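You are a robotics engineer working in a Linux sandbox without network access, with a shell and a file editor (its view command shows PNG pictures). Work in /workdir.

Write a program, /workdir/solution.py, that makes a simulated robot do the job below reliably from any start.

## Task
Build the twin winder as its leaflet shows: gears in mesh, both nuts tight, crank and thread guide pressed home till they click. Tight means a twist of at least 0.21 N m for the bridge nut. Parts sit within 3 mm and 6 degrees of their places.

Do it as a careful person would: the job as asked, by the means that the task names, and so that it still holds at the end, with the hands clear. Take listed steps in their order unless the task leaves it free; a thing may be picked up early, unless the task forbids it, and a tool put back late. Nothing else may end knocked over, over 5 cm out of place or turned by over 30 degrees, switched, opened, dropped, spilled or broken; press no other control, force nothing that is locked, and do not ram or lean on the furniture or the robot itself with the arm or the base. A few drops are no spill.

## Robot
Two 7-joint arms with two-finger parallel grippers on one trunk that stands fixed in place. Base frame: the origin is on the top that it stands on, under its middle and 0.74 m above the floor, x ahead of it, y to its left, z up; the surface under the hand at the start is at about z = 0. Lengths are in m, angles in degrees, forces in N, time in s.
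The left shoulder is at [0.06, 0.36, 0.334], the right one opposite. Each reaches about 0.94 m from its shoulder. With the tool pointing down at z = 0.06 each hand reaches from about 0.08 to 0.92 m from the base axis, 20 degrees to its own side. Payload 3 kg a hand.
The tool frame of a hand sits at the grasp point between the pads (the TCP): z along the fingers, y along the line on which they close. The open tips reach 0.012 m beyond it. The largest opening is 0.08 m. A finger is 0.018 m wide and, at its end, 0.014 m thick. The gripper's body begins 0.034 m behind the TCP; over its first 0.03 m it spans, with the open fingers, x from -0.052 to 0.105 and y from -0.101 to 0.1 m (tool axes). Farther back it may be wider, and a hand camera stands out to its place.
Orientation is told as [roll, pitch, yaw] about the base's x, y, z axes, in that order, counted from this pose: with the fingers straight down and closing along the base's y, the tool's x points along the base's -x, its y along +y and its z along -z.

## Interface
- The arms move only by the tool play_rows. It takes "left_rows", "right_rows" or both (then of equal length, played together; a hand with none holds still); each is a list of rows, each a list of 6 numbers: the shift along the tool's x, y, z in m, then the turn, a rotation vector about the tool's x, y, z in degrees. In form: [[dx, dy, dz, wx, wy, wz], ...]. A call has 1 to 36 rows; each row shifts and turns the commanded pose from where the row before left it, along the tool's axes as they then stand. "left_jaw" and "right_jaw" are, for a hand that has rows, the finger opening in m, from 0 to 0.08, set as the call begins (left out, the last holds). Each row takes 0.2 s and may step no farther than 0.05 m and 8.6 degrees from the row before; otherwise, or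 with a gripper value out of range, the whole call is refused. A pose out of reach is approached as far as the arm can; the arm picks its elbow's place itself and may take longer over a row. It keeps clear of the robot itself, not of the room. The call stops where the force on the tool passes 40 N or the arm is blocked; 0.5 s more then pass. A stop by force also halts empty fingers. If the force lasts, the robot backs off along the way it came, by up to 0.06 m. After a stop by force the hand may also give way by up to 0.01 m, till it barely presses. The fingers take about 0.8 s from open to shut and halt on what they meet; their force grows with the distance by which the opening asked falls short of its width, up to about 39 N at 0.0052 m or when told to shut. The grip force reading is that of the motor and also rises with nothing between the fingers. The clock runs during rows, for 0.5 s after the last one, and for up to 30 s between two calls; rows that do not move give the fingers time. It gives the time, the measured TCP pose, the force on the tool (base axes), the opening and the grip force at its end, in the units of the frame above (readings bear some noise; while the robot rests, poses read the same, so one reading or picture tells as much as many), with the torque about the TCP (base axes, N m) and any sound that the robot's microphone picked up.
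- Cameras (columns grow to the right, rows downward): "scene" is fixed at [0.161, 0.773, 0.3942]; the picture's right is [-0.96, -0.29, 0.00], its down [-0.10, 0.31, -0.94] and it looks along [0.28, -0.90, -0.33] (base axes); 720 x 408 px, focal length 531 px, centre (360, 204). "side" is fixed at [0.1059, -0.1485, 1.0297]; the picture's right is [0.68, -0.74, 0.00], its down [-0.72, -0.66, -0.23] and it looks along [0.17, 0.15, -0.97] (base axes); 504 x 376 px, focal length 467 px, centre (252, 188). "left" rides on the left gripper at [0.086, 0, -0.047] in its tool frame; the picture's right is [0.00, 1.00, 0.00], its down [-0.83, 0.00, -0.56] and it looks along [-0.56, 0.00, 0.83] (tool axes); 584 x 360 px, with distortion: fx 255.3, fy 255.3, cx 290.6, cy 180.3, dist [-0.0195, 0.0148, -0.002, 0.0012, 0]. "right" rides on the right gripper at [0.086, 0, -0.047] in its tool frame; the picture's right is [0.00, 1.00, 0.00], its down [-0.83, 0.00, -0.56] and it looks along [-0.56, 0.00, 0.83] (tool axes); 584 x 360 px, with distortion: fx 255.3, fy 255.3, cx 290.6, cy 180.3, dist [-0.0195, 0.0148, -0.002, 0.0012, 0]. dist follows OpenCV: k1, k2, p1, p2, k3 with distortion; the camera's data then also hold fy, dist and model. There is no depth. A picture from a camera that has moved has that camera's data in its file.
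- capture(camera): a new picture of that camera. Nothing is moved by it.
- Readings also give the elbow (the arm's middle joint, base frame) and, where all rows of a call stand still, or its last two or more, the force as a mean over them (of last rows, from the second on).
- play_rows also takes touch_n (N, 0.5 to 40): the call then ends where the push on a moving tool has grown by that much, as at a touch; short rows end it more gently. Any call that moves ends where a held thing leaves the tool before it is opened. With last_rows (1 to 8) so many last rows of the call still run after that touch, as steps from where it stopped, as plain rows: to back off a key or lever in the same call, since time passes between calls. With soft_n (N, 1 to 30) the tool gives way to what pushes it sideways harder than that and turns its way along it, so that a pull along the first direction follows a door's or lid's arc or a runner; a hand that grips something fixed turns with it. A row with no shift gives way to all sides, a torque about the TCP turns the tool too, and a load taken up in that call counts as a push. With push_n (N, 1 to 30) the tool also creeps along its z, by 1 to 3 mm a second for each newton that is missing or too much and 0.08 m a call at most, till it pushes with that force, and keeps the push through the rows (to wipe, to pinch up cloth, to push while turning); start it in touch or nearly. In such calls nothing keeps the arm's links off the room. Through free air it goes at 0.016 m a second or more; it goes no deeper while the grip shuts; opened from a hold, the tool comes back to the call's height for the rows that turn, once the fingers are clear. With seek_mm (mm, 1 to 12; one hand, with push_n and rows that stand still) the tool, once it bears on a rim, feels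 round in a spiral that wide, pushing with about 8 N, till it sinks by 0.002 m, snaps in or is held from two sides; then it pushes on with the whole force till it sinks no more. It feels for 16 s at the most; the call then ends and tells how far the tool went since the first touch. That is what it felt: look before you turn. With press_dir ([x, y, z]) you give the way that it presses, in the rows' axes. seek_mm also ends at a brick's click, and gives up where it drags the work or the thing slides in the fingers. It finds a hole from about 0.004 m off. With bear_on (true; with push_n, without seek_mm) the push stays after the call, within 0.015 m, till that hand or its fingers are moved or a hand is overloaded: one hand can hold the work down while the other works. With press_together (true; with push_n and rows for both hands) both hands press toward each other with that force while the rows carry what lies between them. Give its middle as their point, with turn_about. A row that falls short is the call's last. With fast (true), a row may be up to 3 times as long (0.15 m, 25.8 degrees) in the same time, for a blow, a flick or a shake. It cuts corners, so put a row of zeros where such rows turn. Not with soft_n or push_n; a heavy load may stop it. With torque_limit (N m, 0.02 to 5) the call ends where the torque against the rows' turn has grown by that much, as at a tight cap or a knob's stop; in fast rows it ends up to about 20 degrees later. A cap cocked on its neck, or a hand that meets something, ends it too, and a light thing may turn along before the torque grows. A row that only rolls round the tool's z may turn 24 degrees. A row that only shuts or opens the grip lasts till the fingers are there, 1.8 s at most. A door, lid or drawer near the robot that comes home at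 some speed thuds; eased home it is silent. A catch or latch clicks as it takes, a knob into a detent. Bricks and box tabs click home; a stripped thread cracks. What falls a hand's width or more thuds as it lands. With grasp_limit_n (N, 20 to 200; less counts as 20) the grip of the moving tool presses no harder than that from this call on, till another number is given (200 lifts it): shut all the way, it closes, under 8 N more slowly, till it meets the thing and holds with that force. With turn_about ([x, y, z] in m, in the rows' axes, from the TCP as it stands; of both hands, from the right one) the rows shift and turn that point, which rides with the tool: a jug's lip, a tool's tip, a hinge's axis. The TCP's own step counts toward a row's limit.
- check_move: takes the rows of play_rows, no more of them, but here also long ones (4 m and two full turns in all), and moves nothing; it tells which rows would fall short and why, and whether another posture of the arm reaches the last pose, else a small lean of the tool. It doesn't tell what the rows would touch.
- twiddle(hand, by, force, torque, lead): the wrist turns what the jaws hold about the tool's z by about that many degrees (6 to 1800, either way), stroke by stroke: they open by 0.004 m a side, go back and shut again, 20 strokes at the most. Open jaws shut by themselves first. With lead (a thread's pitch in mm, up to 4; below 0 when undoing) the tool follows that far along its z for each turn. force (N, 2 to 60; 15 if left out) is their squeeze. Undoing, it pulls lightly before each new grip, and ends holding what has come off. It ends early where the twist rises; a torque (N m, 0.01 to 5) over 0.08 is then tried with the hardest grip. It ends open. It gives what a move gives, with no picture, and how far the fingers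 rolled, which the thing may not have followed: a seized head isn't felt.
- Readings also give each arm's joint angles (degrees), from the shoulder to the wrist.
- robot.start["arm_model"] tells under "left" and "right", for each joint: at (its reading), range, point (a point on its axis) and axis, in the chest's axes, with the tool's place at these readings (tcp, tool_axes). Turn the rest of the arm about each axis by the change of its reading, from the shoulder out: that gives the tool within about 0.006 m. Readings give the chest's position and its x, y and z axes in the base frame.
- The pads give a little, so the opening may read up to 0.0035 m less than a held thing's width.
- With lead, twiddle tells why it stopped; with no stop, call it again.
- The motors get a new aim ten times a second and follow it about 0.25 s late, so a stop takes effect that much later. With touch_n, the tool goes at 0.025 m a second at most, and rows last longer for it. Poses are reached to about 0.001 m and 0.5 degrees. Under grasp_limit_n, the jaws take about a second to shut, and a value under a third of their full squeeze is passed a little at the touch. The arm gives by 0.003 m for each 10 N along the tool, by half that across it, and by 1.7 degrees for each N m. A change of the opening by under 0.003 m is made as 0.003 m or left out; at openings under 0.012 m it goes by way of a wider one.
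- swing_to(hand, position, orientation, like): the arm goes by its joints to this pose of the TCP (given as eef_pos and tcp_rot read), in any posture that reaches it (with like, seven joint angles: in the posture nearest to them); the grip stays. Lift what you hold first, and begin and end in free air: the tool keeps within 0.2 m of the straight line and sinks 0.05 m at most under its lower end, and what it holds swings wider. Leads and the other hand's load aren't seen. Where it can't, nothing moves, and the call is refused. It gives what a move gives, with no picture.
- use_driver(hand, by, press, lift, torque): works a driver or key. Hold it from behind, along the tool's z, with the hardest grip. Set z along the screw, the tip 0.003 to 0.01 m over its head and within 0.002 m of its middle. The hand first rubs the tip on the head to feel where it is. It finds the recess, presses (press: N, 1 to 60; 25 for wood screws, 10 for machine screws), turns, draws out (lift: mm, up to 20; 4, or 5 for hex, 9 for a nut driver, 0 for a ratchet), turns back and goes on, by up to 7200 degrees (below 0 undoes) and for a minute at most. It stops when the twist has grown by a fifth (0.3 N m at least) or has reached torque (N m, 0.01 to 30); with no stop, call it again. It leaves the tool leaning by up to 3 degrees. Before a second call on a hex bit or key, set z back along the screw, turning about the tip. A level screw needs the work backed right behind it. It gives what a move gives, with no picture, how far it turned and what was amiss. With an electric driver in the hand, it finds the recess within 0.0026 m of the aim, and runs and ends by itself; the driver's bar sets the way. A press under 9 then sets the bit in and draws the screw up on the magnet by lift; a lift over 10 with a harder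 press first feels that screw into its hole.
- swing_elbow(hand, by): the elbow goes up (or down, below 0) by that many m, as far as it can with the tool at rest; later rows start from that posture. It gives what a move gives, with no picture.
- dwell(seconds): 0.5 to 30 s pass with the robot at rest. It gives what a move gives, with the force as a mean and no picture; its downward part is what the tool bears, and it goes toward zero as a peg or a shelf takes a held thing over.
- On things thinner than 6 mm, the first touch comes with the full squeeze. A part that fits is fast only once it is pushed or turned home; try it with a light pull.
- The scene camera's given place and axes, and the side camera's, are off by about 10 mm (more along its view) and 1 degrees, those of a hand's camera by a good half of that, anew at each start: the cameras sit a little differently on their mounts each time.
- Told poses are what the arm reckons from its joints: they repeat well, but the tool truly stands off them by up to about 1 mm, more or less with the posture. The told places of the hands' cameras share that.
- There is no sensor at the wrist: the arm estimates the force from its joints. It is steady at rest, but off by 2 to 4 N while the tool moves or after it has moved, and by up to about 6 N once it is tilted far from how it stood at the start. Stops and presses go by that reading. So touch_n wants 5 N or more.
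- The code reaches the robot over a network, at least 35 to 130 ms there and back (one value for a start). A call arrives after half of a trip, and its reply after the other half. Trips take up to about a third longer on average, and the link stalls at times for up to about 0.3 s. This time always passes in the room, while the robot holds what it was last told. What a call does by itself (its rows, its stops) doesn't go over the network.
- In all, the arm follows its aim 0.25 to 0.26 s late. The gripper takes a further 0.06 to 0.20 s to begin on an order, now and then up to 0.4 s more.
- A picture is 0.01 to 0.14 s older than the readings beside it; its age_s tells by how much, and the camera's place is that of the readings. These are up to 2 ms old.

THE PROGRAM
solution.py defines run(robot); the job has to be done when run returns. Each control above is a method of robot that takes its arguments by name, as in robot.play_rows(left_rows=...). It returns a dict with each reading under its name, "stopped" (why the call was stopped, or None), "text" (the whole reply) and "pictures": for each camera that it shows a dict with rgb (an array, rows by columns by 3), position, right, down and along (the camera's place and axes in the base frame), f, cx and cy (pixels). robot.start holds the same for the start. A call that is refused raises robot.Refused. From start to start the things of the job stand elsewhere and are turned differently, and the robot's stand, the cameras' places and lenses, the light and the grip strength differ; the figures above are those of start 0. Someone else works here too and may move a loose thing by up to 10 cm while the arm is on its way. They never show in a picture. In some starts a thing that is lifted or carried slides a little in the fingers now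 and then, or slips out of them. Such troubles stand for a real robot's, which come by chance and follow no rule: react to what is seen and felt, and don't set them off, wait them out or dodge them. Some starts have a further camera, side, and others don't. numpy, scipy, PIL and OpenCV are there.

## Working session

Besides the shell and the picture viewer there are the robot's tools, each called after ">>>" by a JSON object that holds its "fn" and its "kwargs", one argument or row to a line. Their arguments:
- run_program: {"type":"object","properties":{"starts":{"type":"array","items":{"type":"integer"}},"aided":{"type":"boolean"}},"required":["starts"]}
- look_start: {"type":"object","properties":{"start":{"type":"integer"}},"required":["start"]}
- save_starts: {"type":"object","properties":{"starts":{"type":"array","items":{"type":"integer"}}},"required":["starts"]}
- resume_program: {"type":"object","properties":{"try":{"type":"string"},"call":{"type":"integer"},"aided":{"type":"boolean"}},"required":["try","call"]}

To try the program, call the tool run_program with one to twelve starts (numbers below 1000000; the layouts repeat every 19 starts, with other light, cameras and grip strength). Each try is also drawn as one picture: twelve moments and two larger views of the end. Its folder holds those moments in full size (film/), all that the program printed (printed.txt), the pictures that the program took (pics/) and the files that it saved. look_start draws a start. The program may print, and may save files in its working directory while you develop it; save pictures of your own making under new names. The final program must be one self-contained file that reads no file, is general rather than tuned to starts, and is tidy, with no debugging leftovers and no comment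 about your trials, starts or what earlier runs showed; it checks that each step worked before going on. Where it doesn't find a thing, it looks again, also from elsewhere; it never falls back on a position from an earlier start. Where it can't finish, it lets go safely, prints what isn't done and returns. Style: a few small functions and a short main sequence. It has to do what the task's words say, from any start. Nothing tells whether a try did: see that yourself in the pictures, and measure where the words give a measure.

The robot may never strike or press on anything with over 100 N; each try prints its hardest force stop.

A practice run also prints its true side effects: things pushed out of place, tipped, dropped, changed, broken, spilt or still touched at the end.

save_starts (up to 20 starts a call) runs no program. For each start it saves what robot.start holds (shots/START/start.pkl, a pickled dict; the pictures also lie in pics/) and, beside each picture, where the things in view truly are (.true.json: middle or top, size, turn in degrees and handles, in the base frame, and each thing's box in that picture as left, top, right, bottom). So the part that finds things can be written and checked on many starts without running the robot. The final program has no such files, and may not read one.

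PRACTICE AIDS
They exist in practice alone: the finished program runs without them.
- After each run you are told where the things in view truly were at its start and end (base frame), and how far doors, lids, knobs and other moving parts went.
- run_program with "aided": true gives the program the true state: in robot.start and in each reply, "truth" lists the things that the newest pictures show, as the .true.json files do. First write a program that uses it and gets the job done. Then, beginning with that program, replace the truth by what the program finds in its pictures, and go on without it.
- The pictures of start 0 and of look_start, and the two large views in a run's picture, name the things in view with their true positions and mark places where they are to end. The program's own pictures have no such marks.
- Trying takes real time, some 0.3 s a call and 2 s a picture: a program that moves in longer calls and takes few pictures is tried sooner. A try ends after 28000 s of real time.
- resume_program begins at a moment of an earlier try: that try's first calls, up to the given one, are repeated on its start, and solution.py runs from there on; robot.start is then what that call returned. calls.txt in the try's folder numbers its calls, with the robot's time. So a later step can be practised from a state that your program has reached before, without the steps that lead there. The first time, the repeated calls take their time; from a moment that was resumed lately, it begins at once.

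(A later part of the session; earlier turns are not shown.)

View /tmp/end054.png

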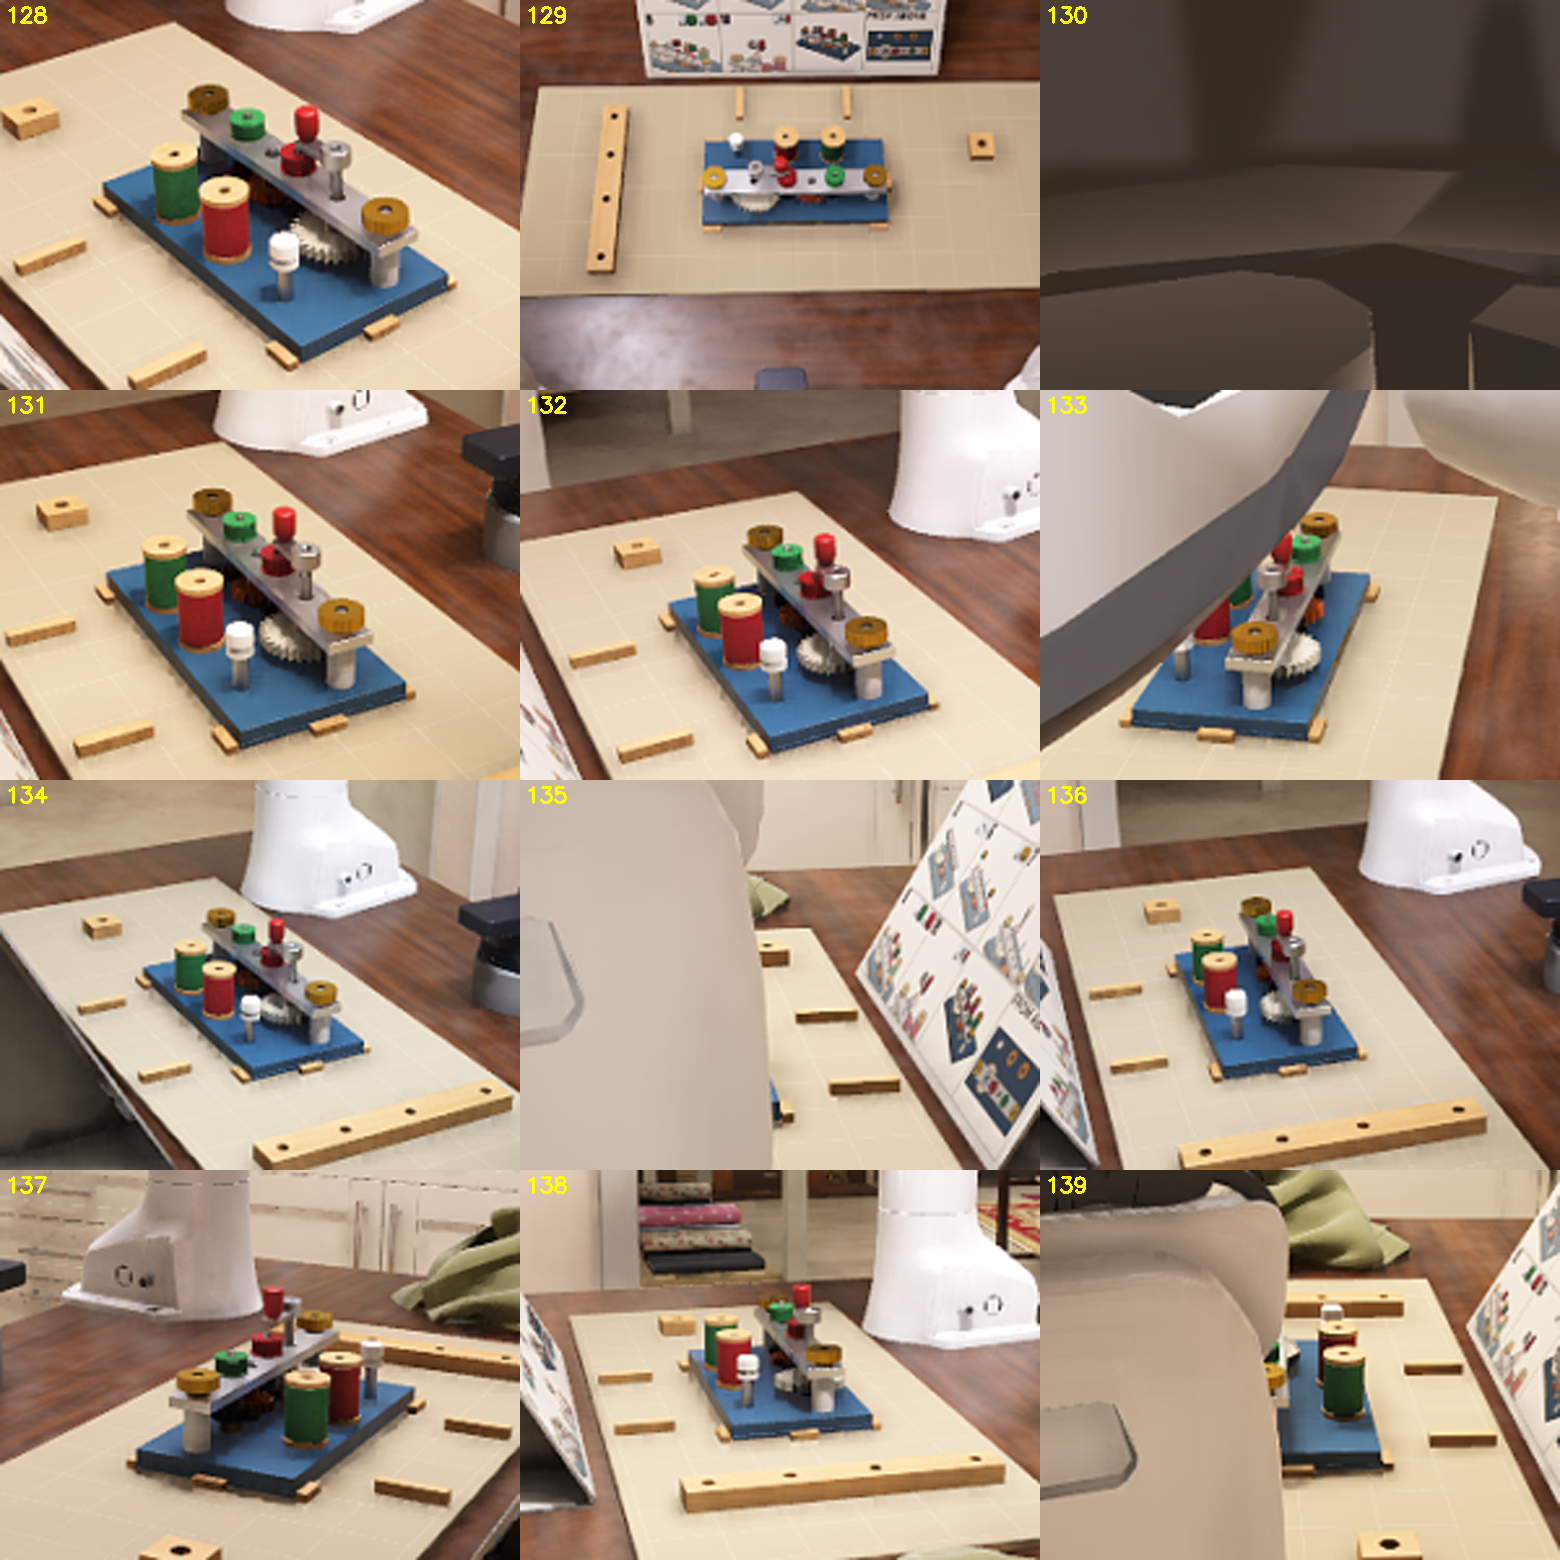

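```bash
cd /workdir && python3 - <<'E'
import glob, numpy as np, cv2, os
rows=[]
for s in (130,133,135,139):
    fs=sorted(glob.glob(f'runs/054_start{s}/pics/*.png'),key=lambda f:int(os.path.basename(f).split('_')[0]))[-3:]
    r=[]
    for f in fs:
        im=cv2.resize(cv2.imread(f),(584,360))
        cv2.putText(im,f'{s} {os.path.basename(f)}',(5,22),0,0.7,(0,255,255),2); r.append(im)
    rows.append(np.hstack(r))
cv2.imwrite('/tmp/end054b.png',np.vstack(rows))
E
for s in 130 135; do tail -14 runs/054_start$s/calls.txt | cut -c1-200; echo; done; for s in $(seq 128 139); do echo -n "$s clicks: "; grep -ci click runs/054_start$s/calls.txt; done; tail -90 solution.py
```

```text
567 1400.5 s play_rows
568 1400.5 s capture
569 1401.8 s play_rows
570 1404.2 s play_rows
571 1405.1 s play_rows
572 1406.5 s play_rows
573 1408.9 s swing_to
574 1411.2 s swing_to
575 1414.8 s swing_to
576 1416.4 s play_rows
577 1421.2 s play_rows
578 1422.6 s play_rows
579 1425.2 s swing_to
580 1427.8 s swing_to

643 1546.8 s swing_to
644 1551.9 s play_rows
645 1553.7 s play_rows
646 1553.8 s capture
647 1555.1 s play_rows
648 1557.5 s play_rows
649 1559.0 s play_rows
650 1560.5 s play_rows
651 1562.0 s swing_to
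652 1563.6 s play_rows
653 1568.5 s play_rows
654 1569.8 s play_rows
655 1572.5 s swing_to
656 1575.0 s swing_to

128 clicks: 0
129 clicks: 0
130 clicks: 0
131 clicks: 0
132 clicks: 0
133 clicks: 0
134 clicks: 0
135 clicks: 0
136 clicks: 0
137 clicks: 0
138 clicks: 0
139 clicks: 0
    views, screens = [bench.view(min(bench.arms, key=Arm.parked))], bench.things(part)
    pose = on_mate(part, shift(z=-height_over(part, seat)) @ part.pose, views, screens)
    offset = (best_shift(part.shape, pose, views, 1.5 * flat_grid(7), screens) - seat)[:3, 3]
    return offset[2] < 5 and norm(offset[:2]) < 3.5 and likeness(part.shape, pose, views, screens) > 0.3

# ---------------------------------------------------------------- the job


def search_views(bench, part):
    """Sets of views: round where the part was last seen, and then of everything."""
    if part.last_seen is not None:
        yield look_round(bench, (*part.last_seen[:2, 3], MAT_TOP))
    views = look_round(bench, bench.plate[:3, 3])
    for arm in sorted(bench.arms, key=Arm.parked):
        bench.park(arm.other)
        views += tour(bench, arm)
    yield views


def search(bench, part):
    """Finds a lost part, which may also have come to rest on its mate."""
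    for views in search_views(bench, part):
        follow_mat(bench, views)
        seat = seat_for(bench, part)
        close, screens = closest_views(views, seat[:3, 3], 6), bench.things()
        score, pose = settle(part.shape, on_mate(part, seat, close, screens), close, screens)
        part.pose = pose if score > 0.5 and len(close) > 2 else None
        recognise(bench, views)
        if part.pose is not None:
            return
    raise Setback(f"the {part.kind} is not to be seen")


def seat_for(bench, part):
    """The part's place; a wheel is turned so that its teeth fall between those of the one before."""
    wheels = [other for other in bench.parts if other.fitted and "gear" in other.kind]
    if not wheels or "gear" not in part.kind:
        return bench.plate @ part.place
    teeth = (yaw_of(inv(bench.plate) @ wheels[-1].pose) - 90) / wheels[-1].shape.period
    return bench.plate @ part.place @ turn(z=part.shape.period * (0.5 - teeth) - 90)


def advance(bench, part):
    """One go at the part. Tells whether it is home."""
    if part.pose is None:
        search(bench, part)
    seat = seat_for(bench, part)
    if height_over(part, seat) > part.fit.started:
        arm, landing = pick(bench, part, seat)
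        if not landing.on_seat:
            set_down(bench, arm, landing)
            return False
        insert(bench, arm, landing)
        release(arm)
    tight = part.kind != "nut" or tighten(bench, seat)
    if tight and (press(bench, part, seat) if part.fit.press else is_seen_home(bench, part, seat)):
        part.pose = shift(z=-height_over(part, seat)) @ part.pose
        return True
    part.lose(seat)
    raise Setback(f"the {part.kind} is not home")


def install(bench, part):
    bench.arms[0].heard = bench.arms[1].heard = ""
    for _ in range(12):
        try:
            recover(bench)
            part.fitted = advance(bench, part)
        except Setback as setback:
            print(f"Setback: {setback}.")
        if part.fitted:
            return
        if sum(arm.knocks for arm in bench.arms) > 2:
            break
    raise Setback(f"the {part.kind} could not be fitted")


def run(robot):
    bench = Bench(robot)
    try:
        survey(bench)
        for part in bench.parts:
            install(bench, part)
        print("The winder is built.")
    except (Setback, robot.Refused) as trouble:
        print(f"Stopped: {trouble}. Not done:", ", ".join(part.kind for part in bench.parts if not part.fitted))
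    with contextlib.suppress(Setback, robot.Refused):
        recover(bench)
        for arm in bench.arms:
            bench.park(arm)
```

View /tmp/end054b.png

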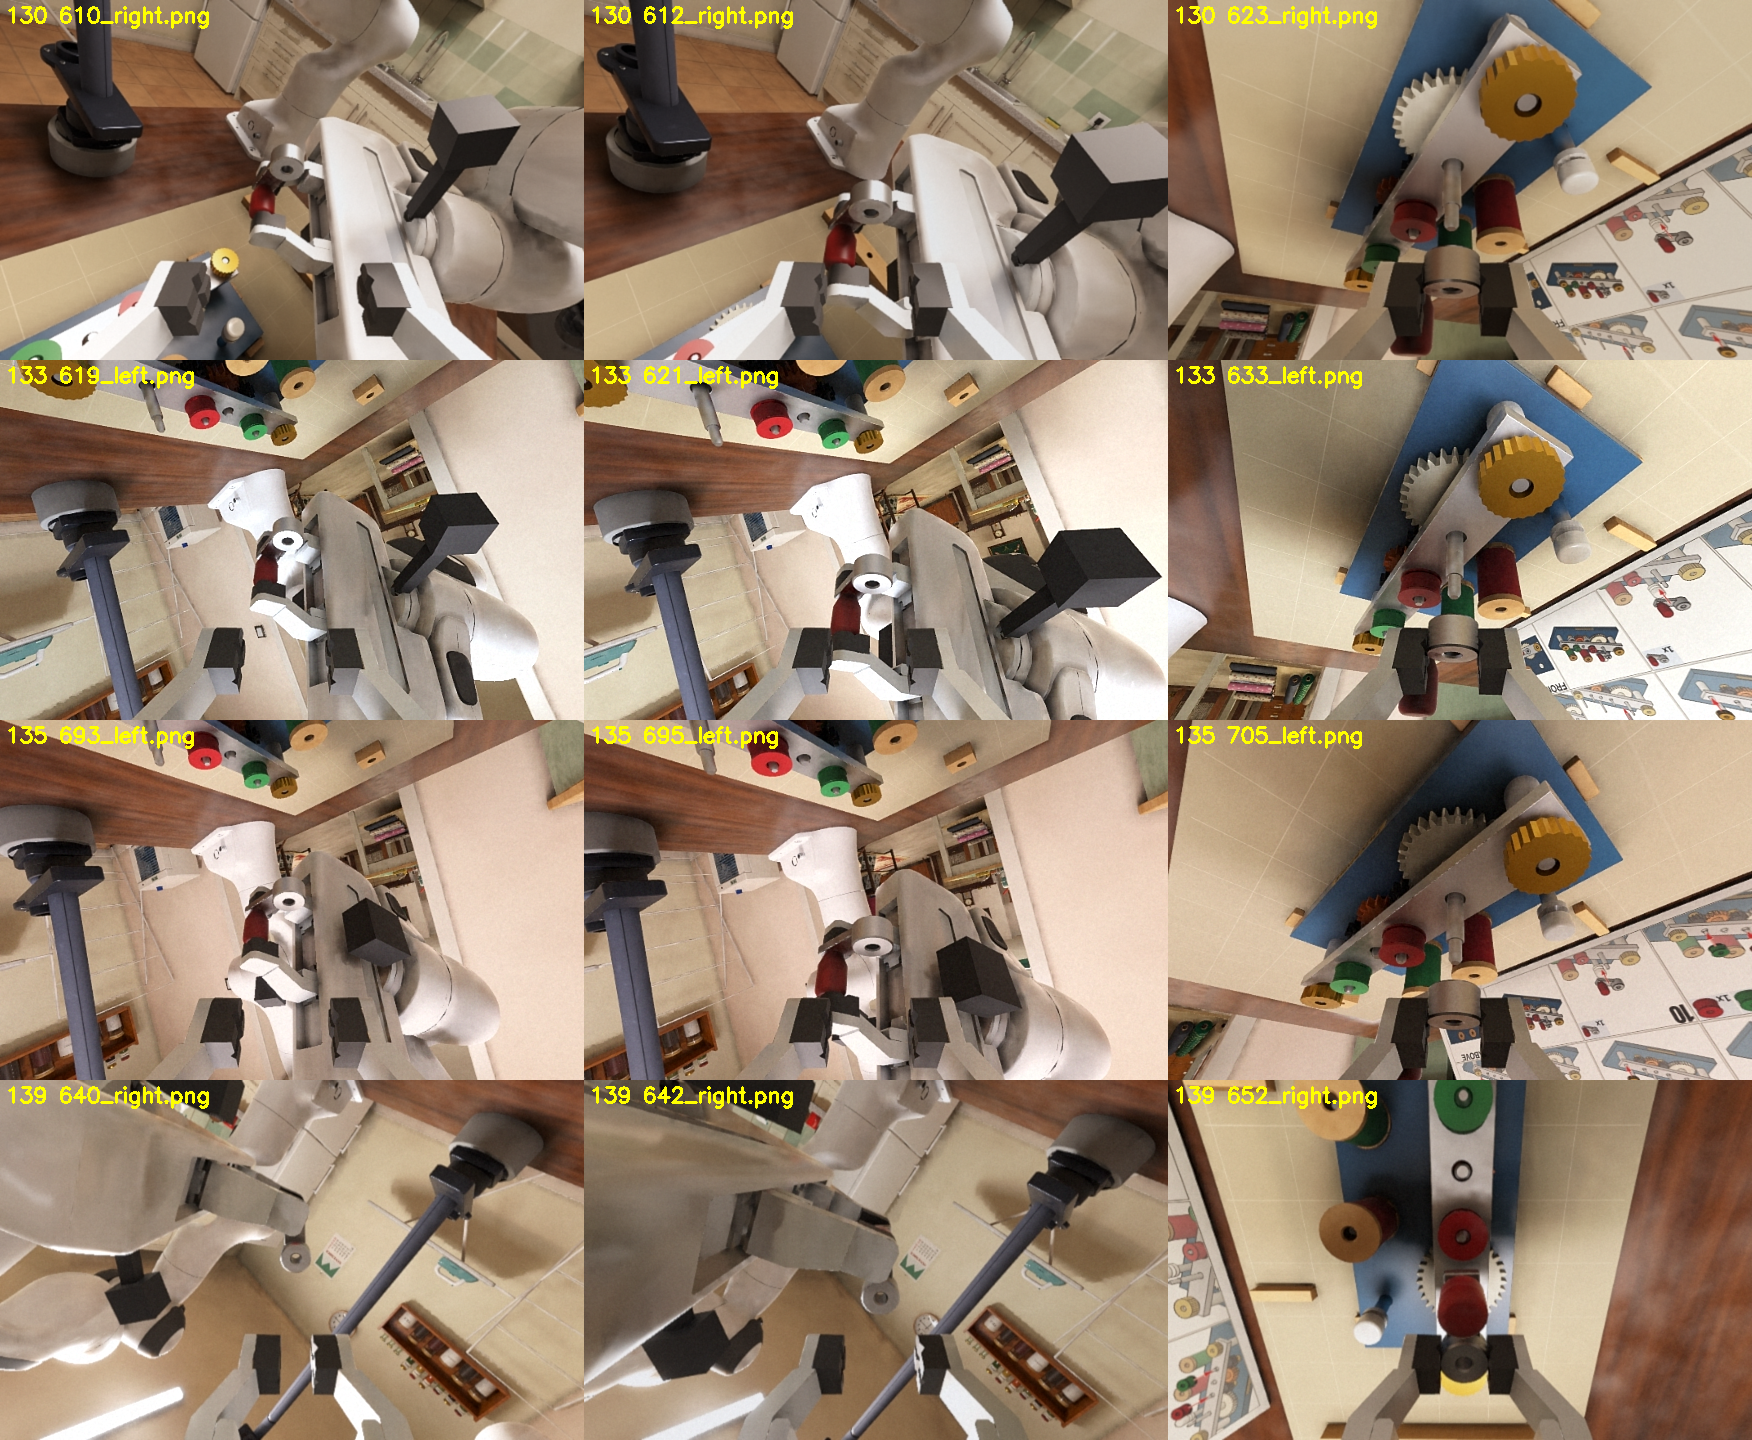

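```bash
cd /workdir && grep -n "heard\|click" solution.py; sed -n '/^def press(/,/^def is_seen_home/p' solution.py; sed -n '/^def tighten(/,/^def press(/p' solution.py; python3 - <<'E'
import cv2, numpy as np
cv2.imwrite('/tmp/end054c.png',np.vstack([cv2.imread(f'/workdir/runs/054_start{s}/film.png')[600:1000] for s in (130,135,139)]))
E
```

```text
271:    clicks: bool = False
283:        "guide": Fit(9, 8, 5, 31, 53, gap=0, clicks=True, tries=5),
284:        "crank": Fit(9, 8, 3, 31, 11, gap=0, clicks=True),
670:        self.mount_error, self.told_error, self.heard = np.eye(4), np.eye(4), ""
686:        self.heard += str(reply.get("heard", ""))
766:    def clicked(self):
767:        return any(sound in arm.heard for sound in ("click", "snap") for arm in self.arms)
1572:        if part.fit.push and 0.8 + 2.2 * part.fit.clicks < (arm.tool - home)[2, 3] < part.fit.entry - 1.5:
1597:        home = bench.clicked() and off < 4.5 if part.fit.clicks else off < slack
1701:    bench.arms[0].heard = bench.arms[1].heard = ""
def press(bench, part, seat):
    """Presses on the part with the fingertips, harder if need be, and tells whether it is home."""
    height = height_over(part, seat)
    arm, tool = come_over(bench, spun(seat @ shift(z=part.fit.face + height + 12) @ FLIP), part.fit.gap)
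    for force, slack in ((part.fit.press, 2), (part.fit.press + 7, 3)):
        arm.move(shift(z=-height - 18) @ tool, step=1.3, touch_n=force)
        off = abs((inv(arm.told_error) @ arm.tool - tool)[2, 3] + height)
        home = bench.clicked() and off < 4.5 if part.fit.clicks else off < slack
        if home:
            break
        arm.move(shift(z=6) @ arm.tool)
    withdraw(arm)
    return home


def tighten(bench, seat):
    """Runs the nut down till it stops and adds a slow stroke in the hardest grip. Tells whether it took the twist."""
    def set_true():
        return tool @ turn(z=yaw_of(inv(tool) @ arm.tool))

    arm, tool = come_over(bench, spun(seat @ shift(z=21) @ FLIP), 42)
    for _ in range(14):
        arm.move(set_true(), step=3, touch_n=9, jaw=42)
        turning = arm.read(arm.robot.twiddle(hand=arm.side, by=480, force=40, lead=1.25, torque=NUT_TORQUE))
        if arm.gap < 22:  # The fingers have closed on the bare post.
            withdraw(arm)
            return False
        if not turning:
            break
    tight = arm.stopped_by("torque")
    arm.move(set_true() @ shift(z=3) @ turn(z=-60), step=4, jaw=38)
    arm.move(arm.aim, jaw=0, wait=2)
    end = arm.aim @ turn(z=60)
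    if not tight:
        arm.move(end, step=1, torque_limit=NUT_TORQUE)
        tight = arm.stopped_by("torque")
    arm.move(end, step=1)
    arm.move(arm.aim, jaw=38, wait=2)
    withdraw(arm)
    return tight


def on_mate(part, seat, views, screens):
    """The likeliest pose of the part on the way up from its seat."""
    return best_shift(part.shape, seat, views, np.arange(0, part.fit.entry, 0.5)[:, None] * [0, 0, 1], screens)


def is_seen_home(bench, part, seat):
def tighten(bench, seat):
    """Runs the nut down till it stops and adds a slow stroke in the hardest grip. Tells whether it took the twist."""
    def set_true():
        return tool @ turn(z=yaw_of(inv(tool) @ arm.tool))

    arm, tool = come_over(bench, spun(seat @ shift(z=21) @ FLIP), 42)
    for _ in range(14):
        arm.move(set_true(), step=3, touch_n=9, jaw=42)
        turning = arm.read(arm.robot.twiddle(hand=arm.side, by=480, force=40, lead=1.25, torque=NUT_TORQUE))
        if arm.gap < 22:  # The fingers have closed on the bare post.
            withdraw(arm)
            return False
        if not turning:
            break
    tight = arm.stopped_by("torque")
    arm.move(set_true() @ shift(z=3) @ turn(z=-60), step=4, jaw=38)
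    arm.move(arm.aim, jaw=0, wait=2)
    end = arm.aim @ turn(z=60)
    if not tight:
        arm.move(end, step=1, torque_limit=NUT_TORQUE)
        tight = arm.stopped_by("torque")
    arm.move(end, step=1)
    arm.move(arm.aim, jaw=38, wait=2)
    withdraw(arm)
    return tight


def on_mate(part, seat, views, screens):
    """The likeliest pose of the part on the way up from its seat."""
    return best_shift(part.shape, seat, views, np.arange(0, part.fit.entry, 0.5)[:, None] * [0, 0, 1], screens)


def is_seen_home(bench, part, seat):
    views, screens = [bench.view(min(bench.arms, key=Arm.parked))], bench.things(part)
    pose = on_mate(part, shift(z=-height_over(part, seat)) @ part.pose, views, screens)
    offset = (best_shift(part.shape, pose, views, 1.5 * flat_grid(7), screens) - seat)[:3, 3]
    return offset[2] < 5 and norm(offset[:2]) < 3.5 and likeness(part.shape, pose, views, screens) > 0.3

# ---------------------------------------------------------------- the job


def search_views(bench, part):
    """Sets of views: round where the part was last seen, and then of everything."""
    if part.last_seen is not None:
        yield look_round(bench, (*part.last_seen[:2, 3], MAT_TOP))
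    views = look_round(bench, bench.plate[:3, 3])
    for arm in sorted(bench.arms, key=Arm.parked):
        bench.park(arm.other)
        views += tour(bench, arm)
    yield views


def search(bench, part):
    """Finds a lost part, which may also have come to rest on its mate."""
    for views in search_views(bench, part):
        follow_mat(bench, views)
        seat = seat_for(bench, part)
        close, screens = closest_views(views, seat[:3, 3], 6), bench.things()
        score, pose = settle(part.shape, on_mate(part, seat, close, screens), close, screens)
        part.pose = pose if score > 0.5 and len(close) > 2 else None
        recognise(bench, views)
        if part.pose is not None:
            return
    raise Setback(f"the {part.kind} is not to be seen")


def seat_for(bench, part):
    """The part's place; a wheel is turned so that its teeth fall between those of the one before."""
    wheels = [other for other in bench.parts if other.fitted and "gear" in other.kind]
    if not wheels or "gear" not in part.kind:
        return bench.plate @ part.place
    teeth = (yaw_of(inv(bench.plate) @ wheels[-1].pose) - 90) / wheels[-1].shape.period
    return bench.plate @ part.place @ turn(z=part.shape.period * (0.5 - teeth) - 90)


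def advance(bench, part):
    """One go at the part. Tells whether it is home."""
    if part.pose is None:
        search(bench, part)
    seat = seat_for(bench, part)
    if height_over(part, seat) > part.fit.started:
        arm, landing = pick(bench, part, seat)
        if not landing.on_seat:
            set_down(bench, arm, landing)
            return False
        insert(bench, arm, landing)
        release(arm)
    tight = part.kind != "nut" or tighten(bench, seat)
    if tight and (press(bench, part, seat) if part.fit.press else is_seen_home(bench, part, seat)):
        part.pose = shift(z=-height_over(part, seat)) @ part.pose
        return True
    part.lose(seat)
    raise Setback(f"the {part.kind} is not home")


def install(bench, part):
    bench.arms[0].heard = bench.arms[1].heard = ""
    for _ in range(12):
        try:
            recover(bench)
            part.fitted = advance(bench, part)
        except Setback as setback:
            print(f"Setback: {setback}.")
        if part.fitted:
            return
        if sum(arm.knocks for arm in bench.arms) > 2:
            break
    raise Setback(f"the {part.kind} could not be fitted")


def run(robot):
    bench = Bench(robot)
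    try:
        survey(bench)
        for part in bench.parts:
            install(bench, part)
        print("The winder is built.")
    except (Setback, robot.Refused) as trouble:
        print(f"Stopped: {trouble}. Not done:", ", ".join(part.kind for part in bench.parts if not part.fitted))
    with contextlib.suppress(Setback, robot.Refused):
        recover(bench)
        for arm in bench.arms:
            bench.park(arm)
```

View /tmp/end054c.png

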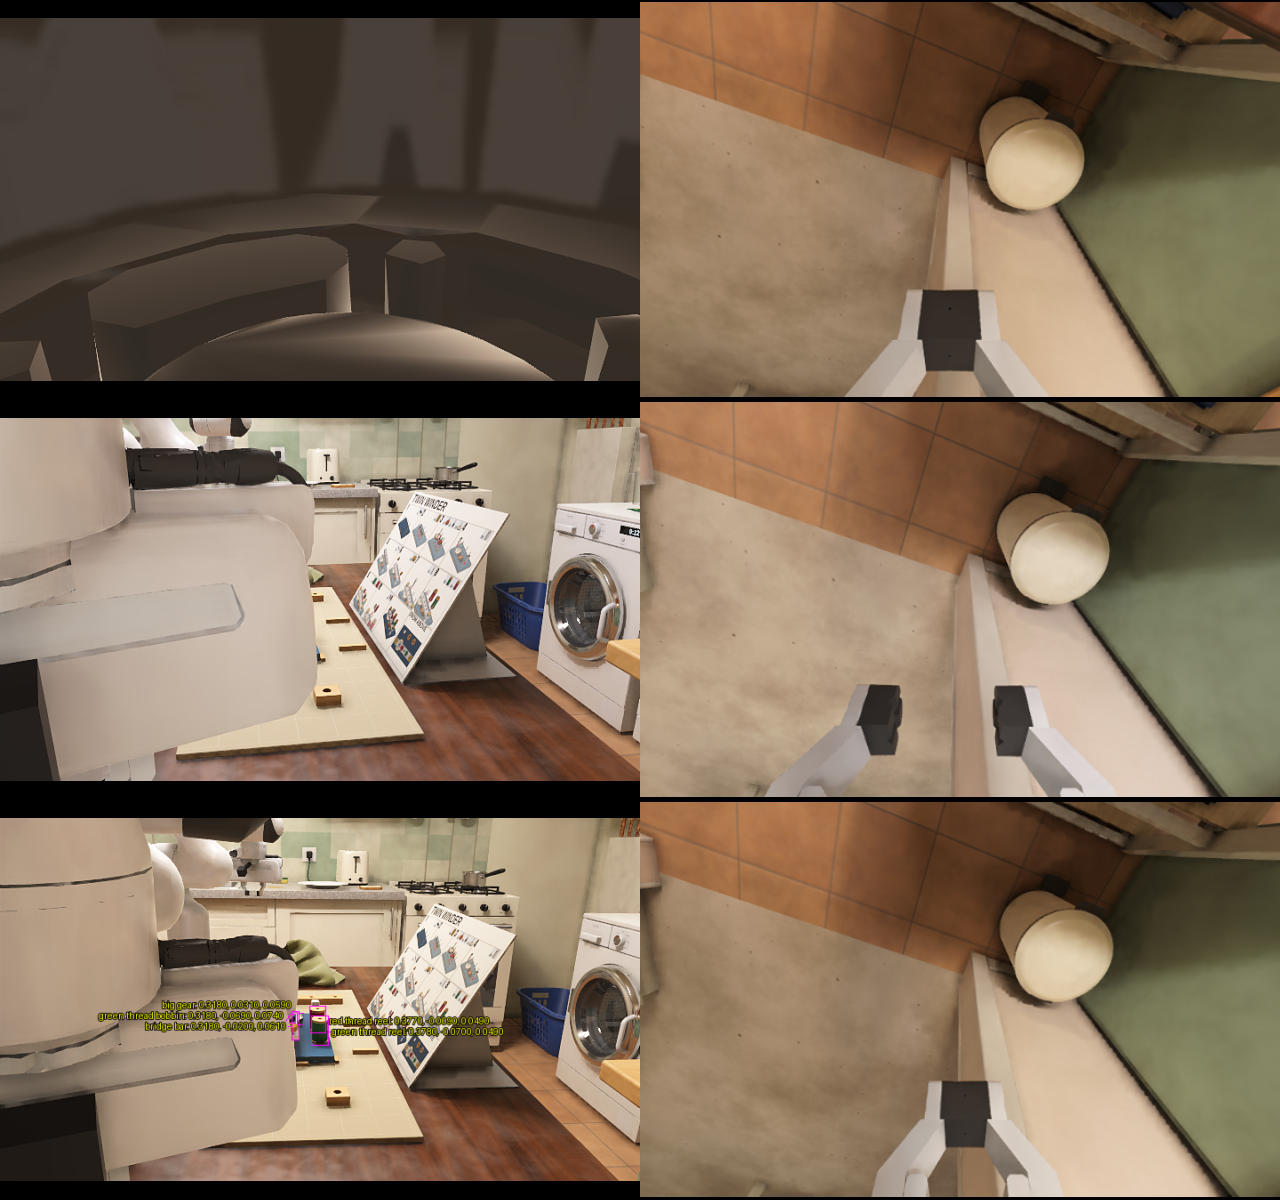

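```bash
cd /workdir && ls src; cat mk; grep -n -i "park" src/*; wc -l src/*; ls shots | head -50 | tr '\n' ' '
```

```text
a_geom.py
b_shape.py
c_kit.py
d_see.py
f_arm.py
g_robot.py
h_bench.py
i_survey.py
j_plan.py
k_hold.py
l_seat.py
m_main.py
#!/usr/bin/env python3
"builds the self-contained solution from src"
import glob,re,sys
s=''.join(open(f).read() for f in sorted(glob.glob('/workdir/src/*.py')))
out=[]
for l in s.split('\n'):
    if re.match(r'\s*(log|shot|keep|checkpoint)\(|\s*best=\(cost',l): continue
    out.append(re.sub(r'; (log\(|missing\[0\]\.score).*','',l))
s='\n'.join(out).replace('def __init__(self, kind, place=None)','def __init__(self, kind, place)')
compile(s,'solution','exec')
assert not re.search(r'(?<![.\w])(log|shot|keep|checkpoint|P)\(',s)
open(sys.argv[1] if len(sys.argv)>1 else '/workdir/solution.py','w').write(s)
print(len(out),'lines; over 120 columns:',sum(len(l)>120 for l in out))
src/g_robot.py:53:    def parked(self):
src/g_robot.py:59:        if np.hypot(x, y) > 280 and self.parked():
src/h_bench.py:105:    def park(self, arm, work=np.eye(4)):
src/h_bench.py:112:        self.park(arm.other, work)
src/i_survey.py:25:        bench.park(arm.other)
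src/i_survey.py:163:        bench.park(arm.other)
src/i_survey.py:191:    for arm in sorted(bench.arms, key=Arm.parked):
src/i_survey.py:193:            bench.park(arm.other, shift(*point))
src/j_plan.py:231:        plans = [(cost + effort + 0.5 * arm.parked() + repetition(part, arm, grasp), arm, grasp, joints, goal)
src/k_hold.py:95:    bench.park(giver)
src/k_hold.py:123:    cost, arm, tool, joints = min(((cost + effort + 2 * arm.parked(), arm, tool, joints) for arm in bench.arms
src/l_seat.py:138:    views, screens = [bench.view(min(bench.arms, key=Arm.parked))], bench.things(part)
src/m_main.py:10:    for arm in sorted(bench.arms, key=Arm.parked):
src/m_main.py:11:        bench.park(arm.other)
src/m_main.py:89:            bench.park(arm)
   61 src/a_geom.py
  134 src/b_shape.py
  103 src/c_kit.py
  207 src/d_see.py
  147 src/f_arm.py
  101 src/g_robot.py
  132 src/h_bench.py
  197 src/i_survey.py
  253 src/j_plan.py
  179 src/k_hold.py
  142 src/l_seat.py
   89 src/m_main.py
 1745 total
0 1 10 11 12 13 14 15 16 17 18 2 3 4 5 6 7 8 9 
```

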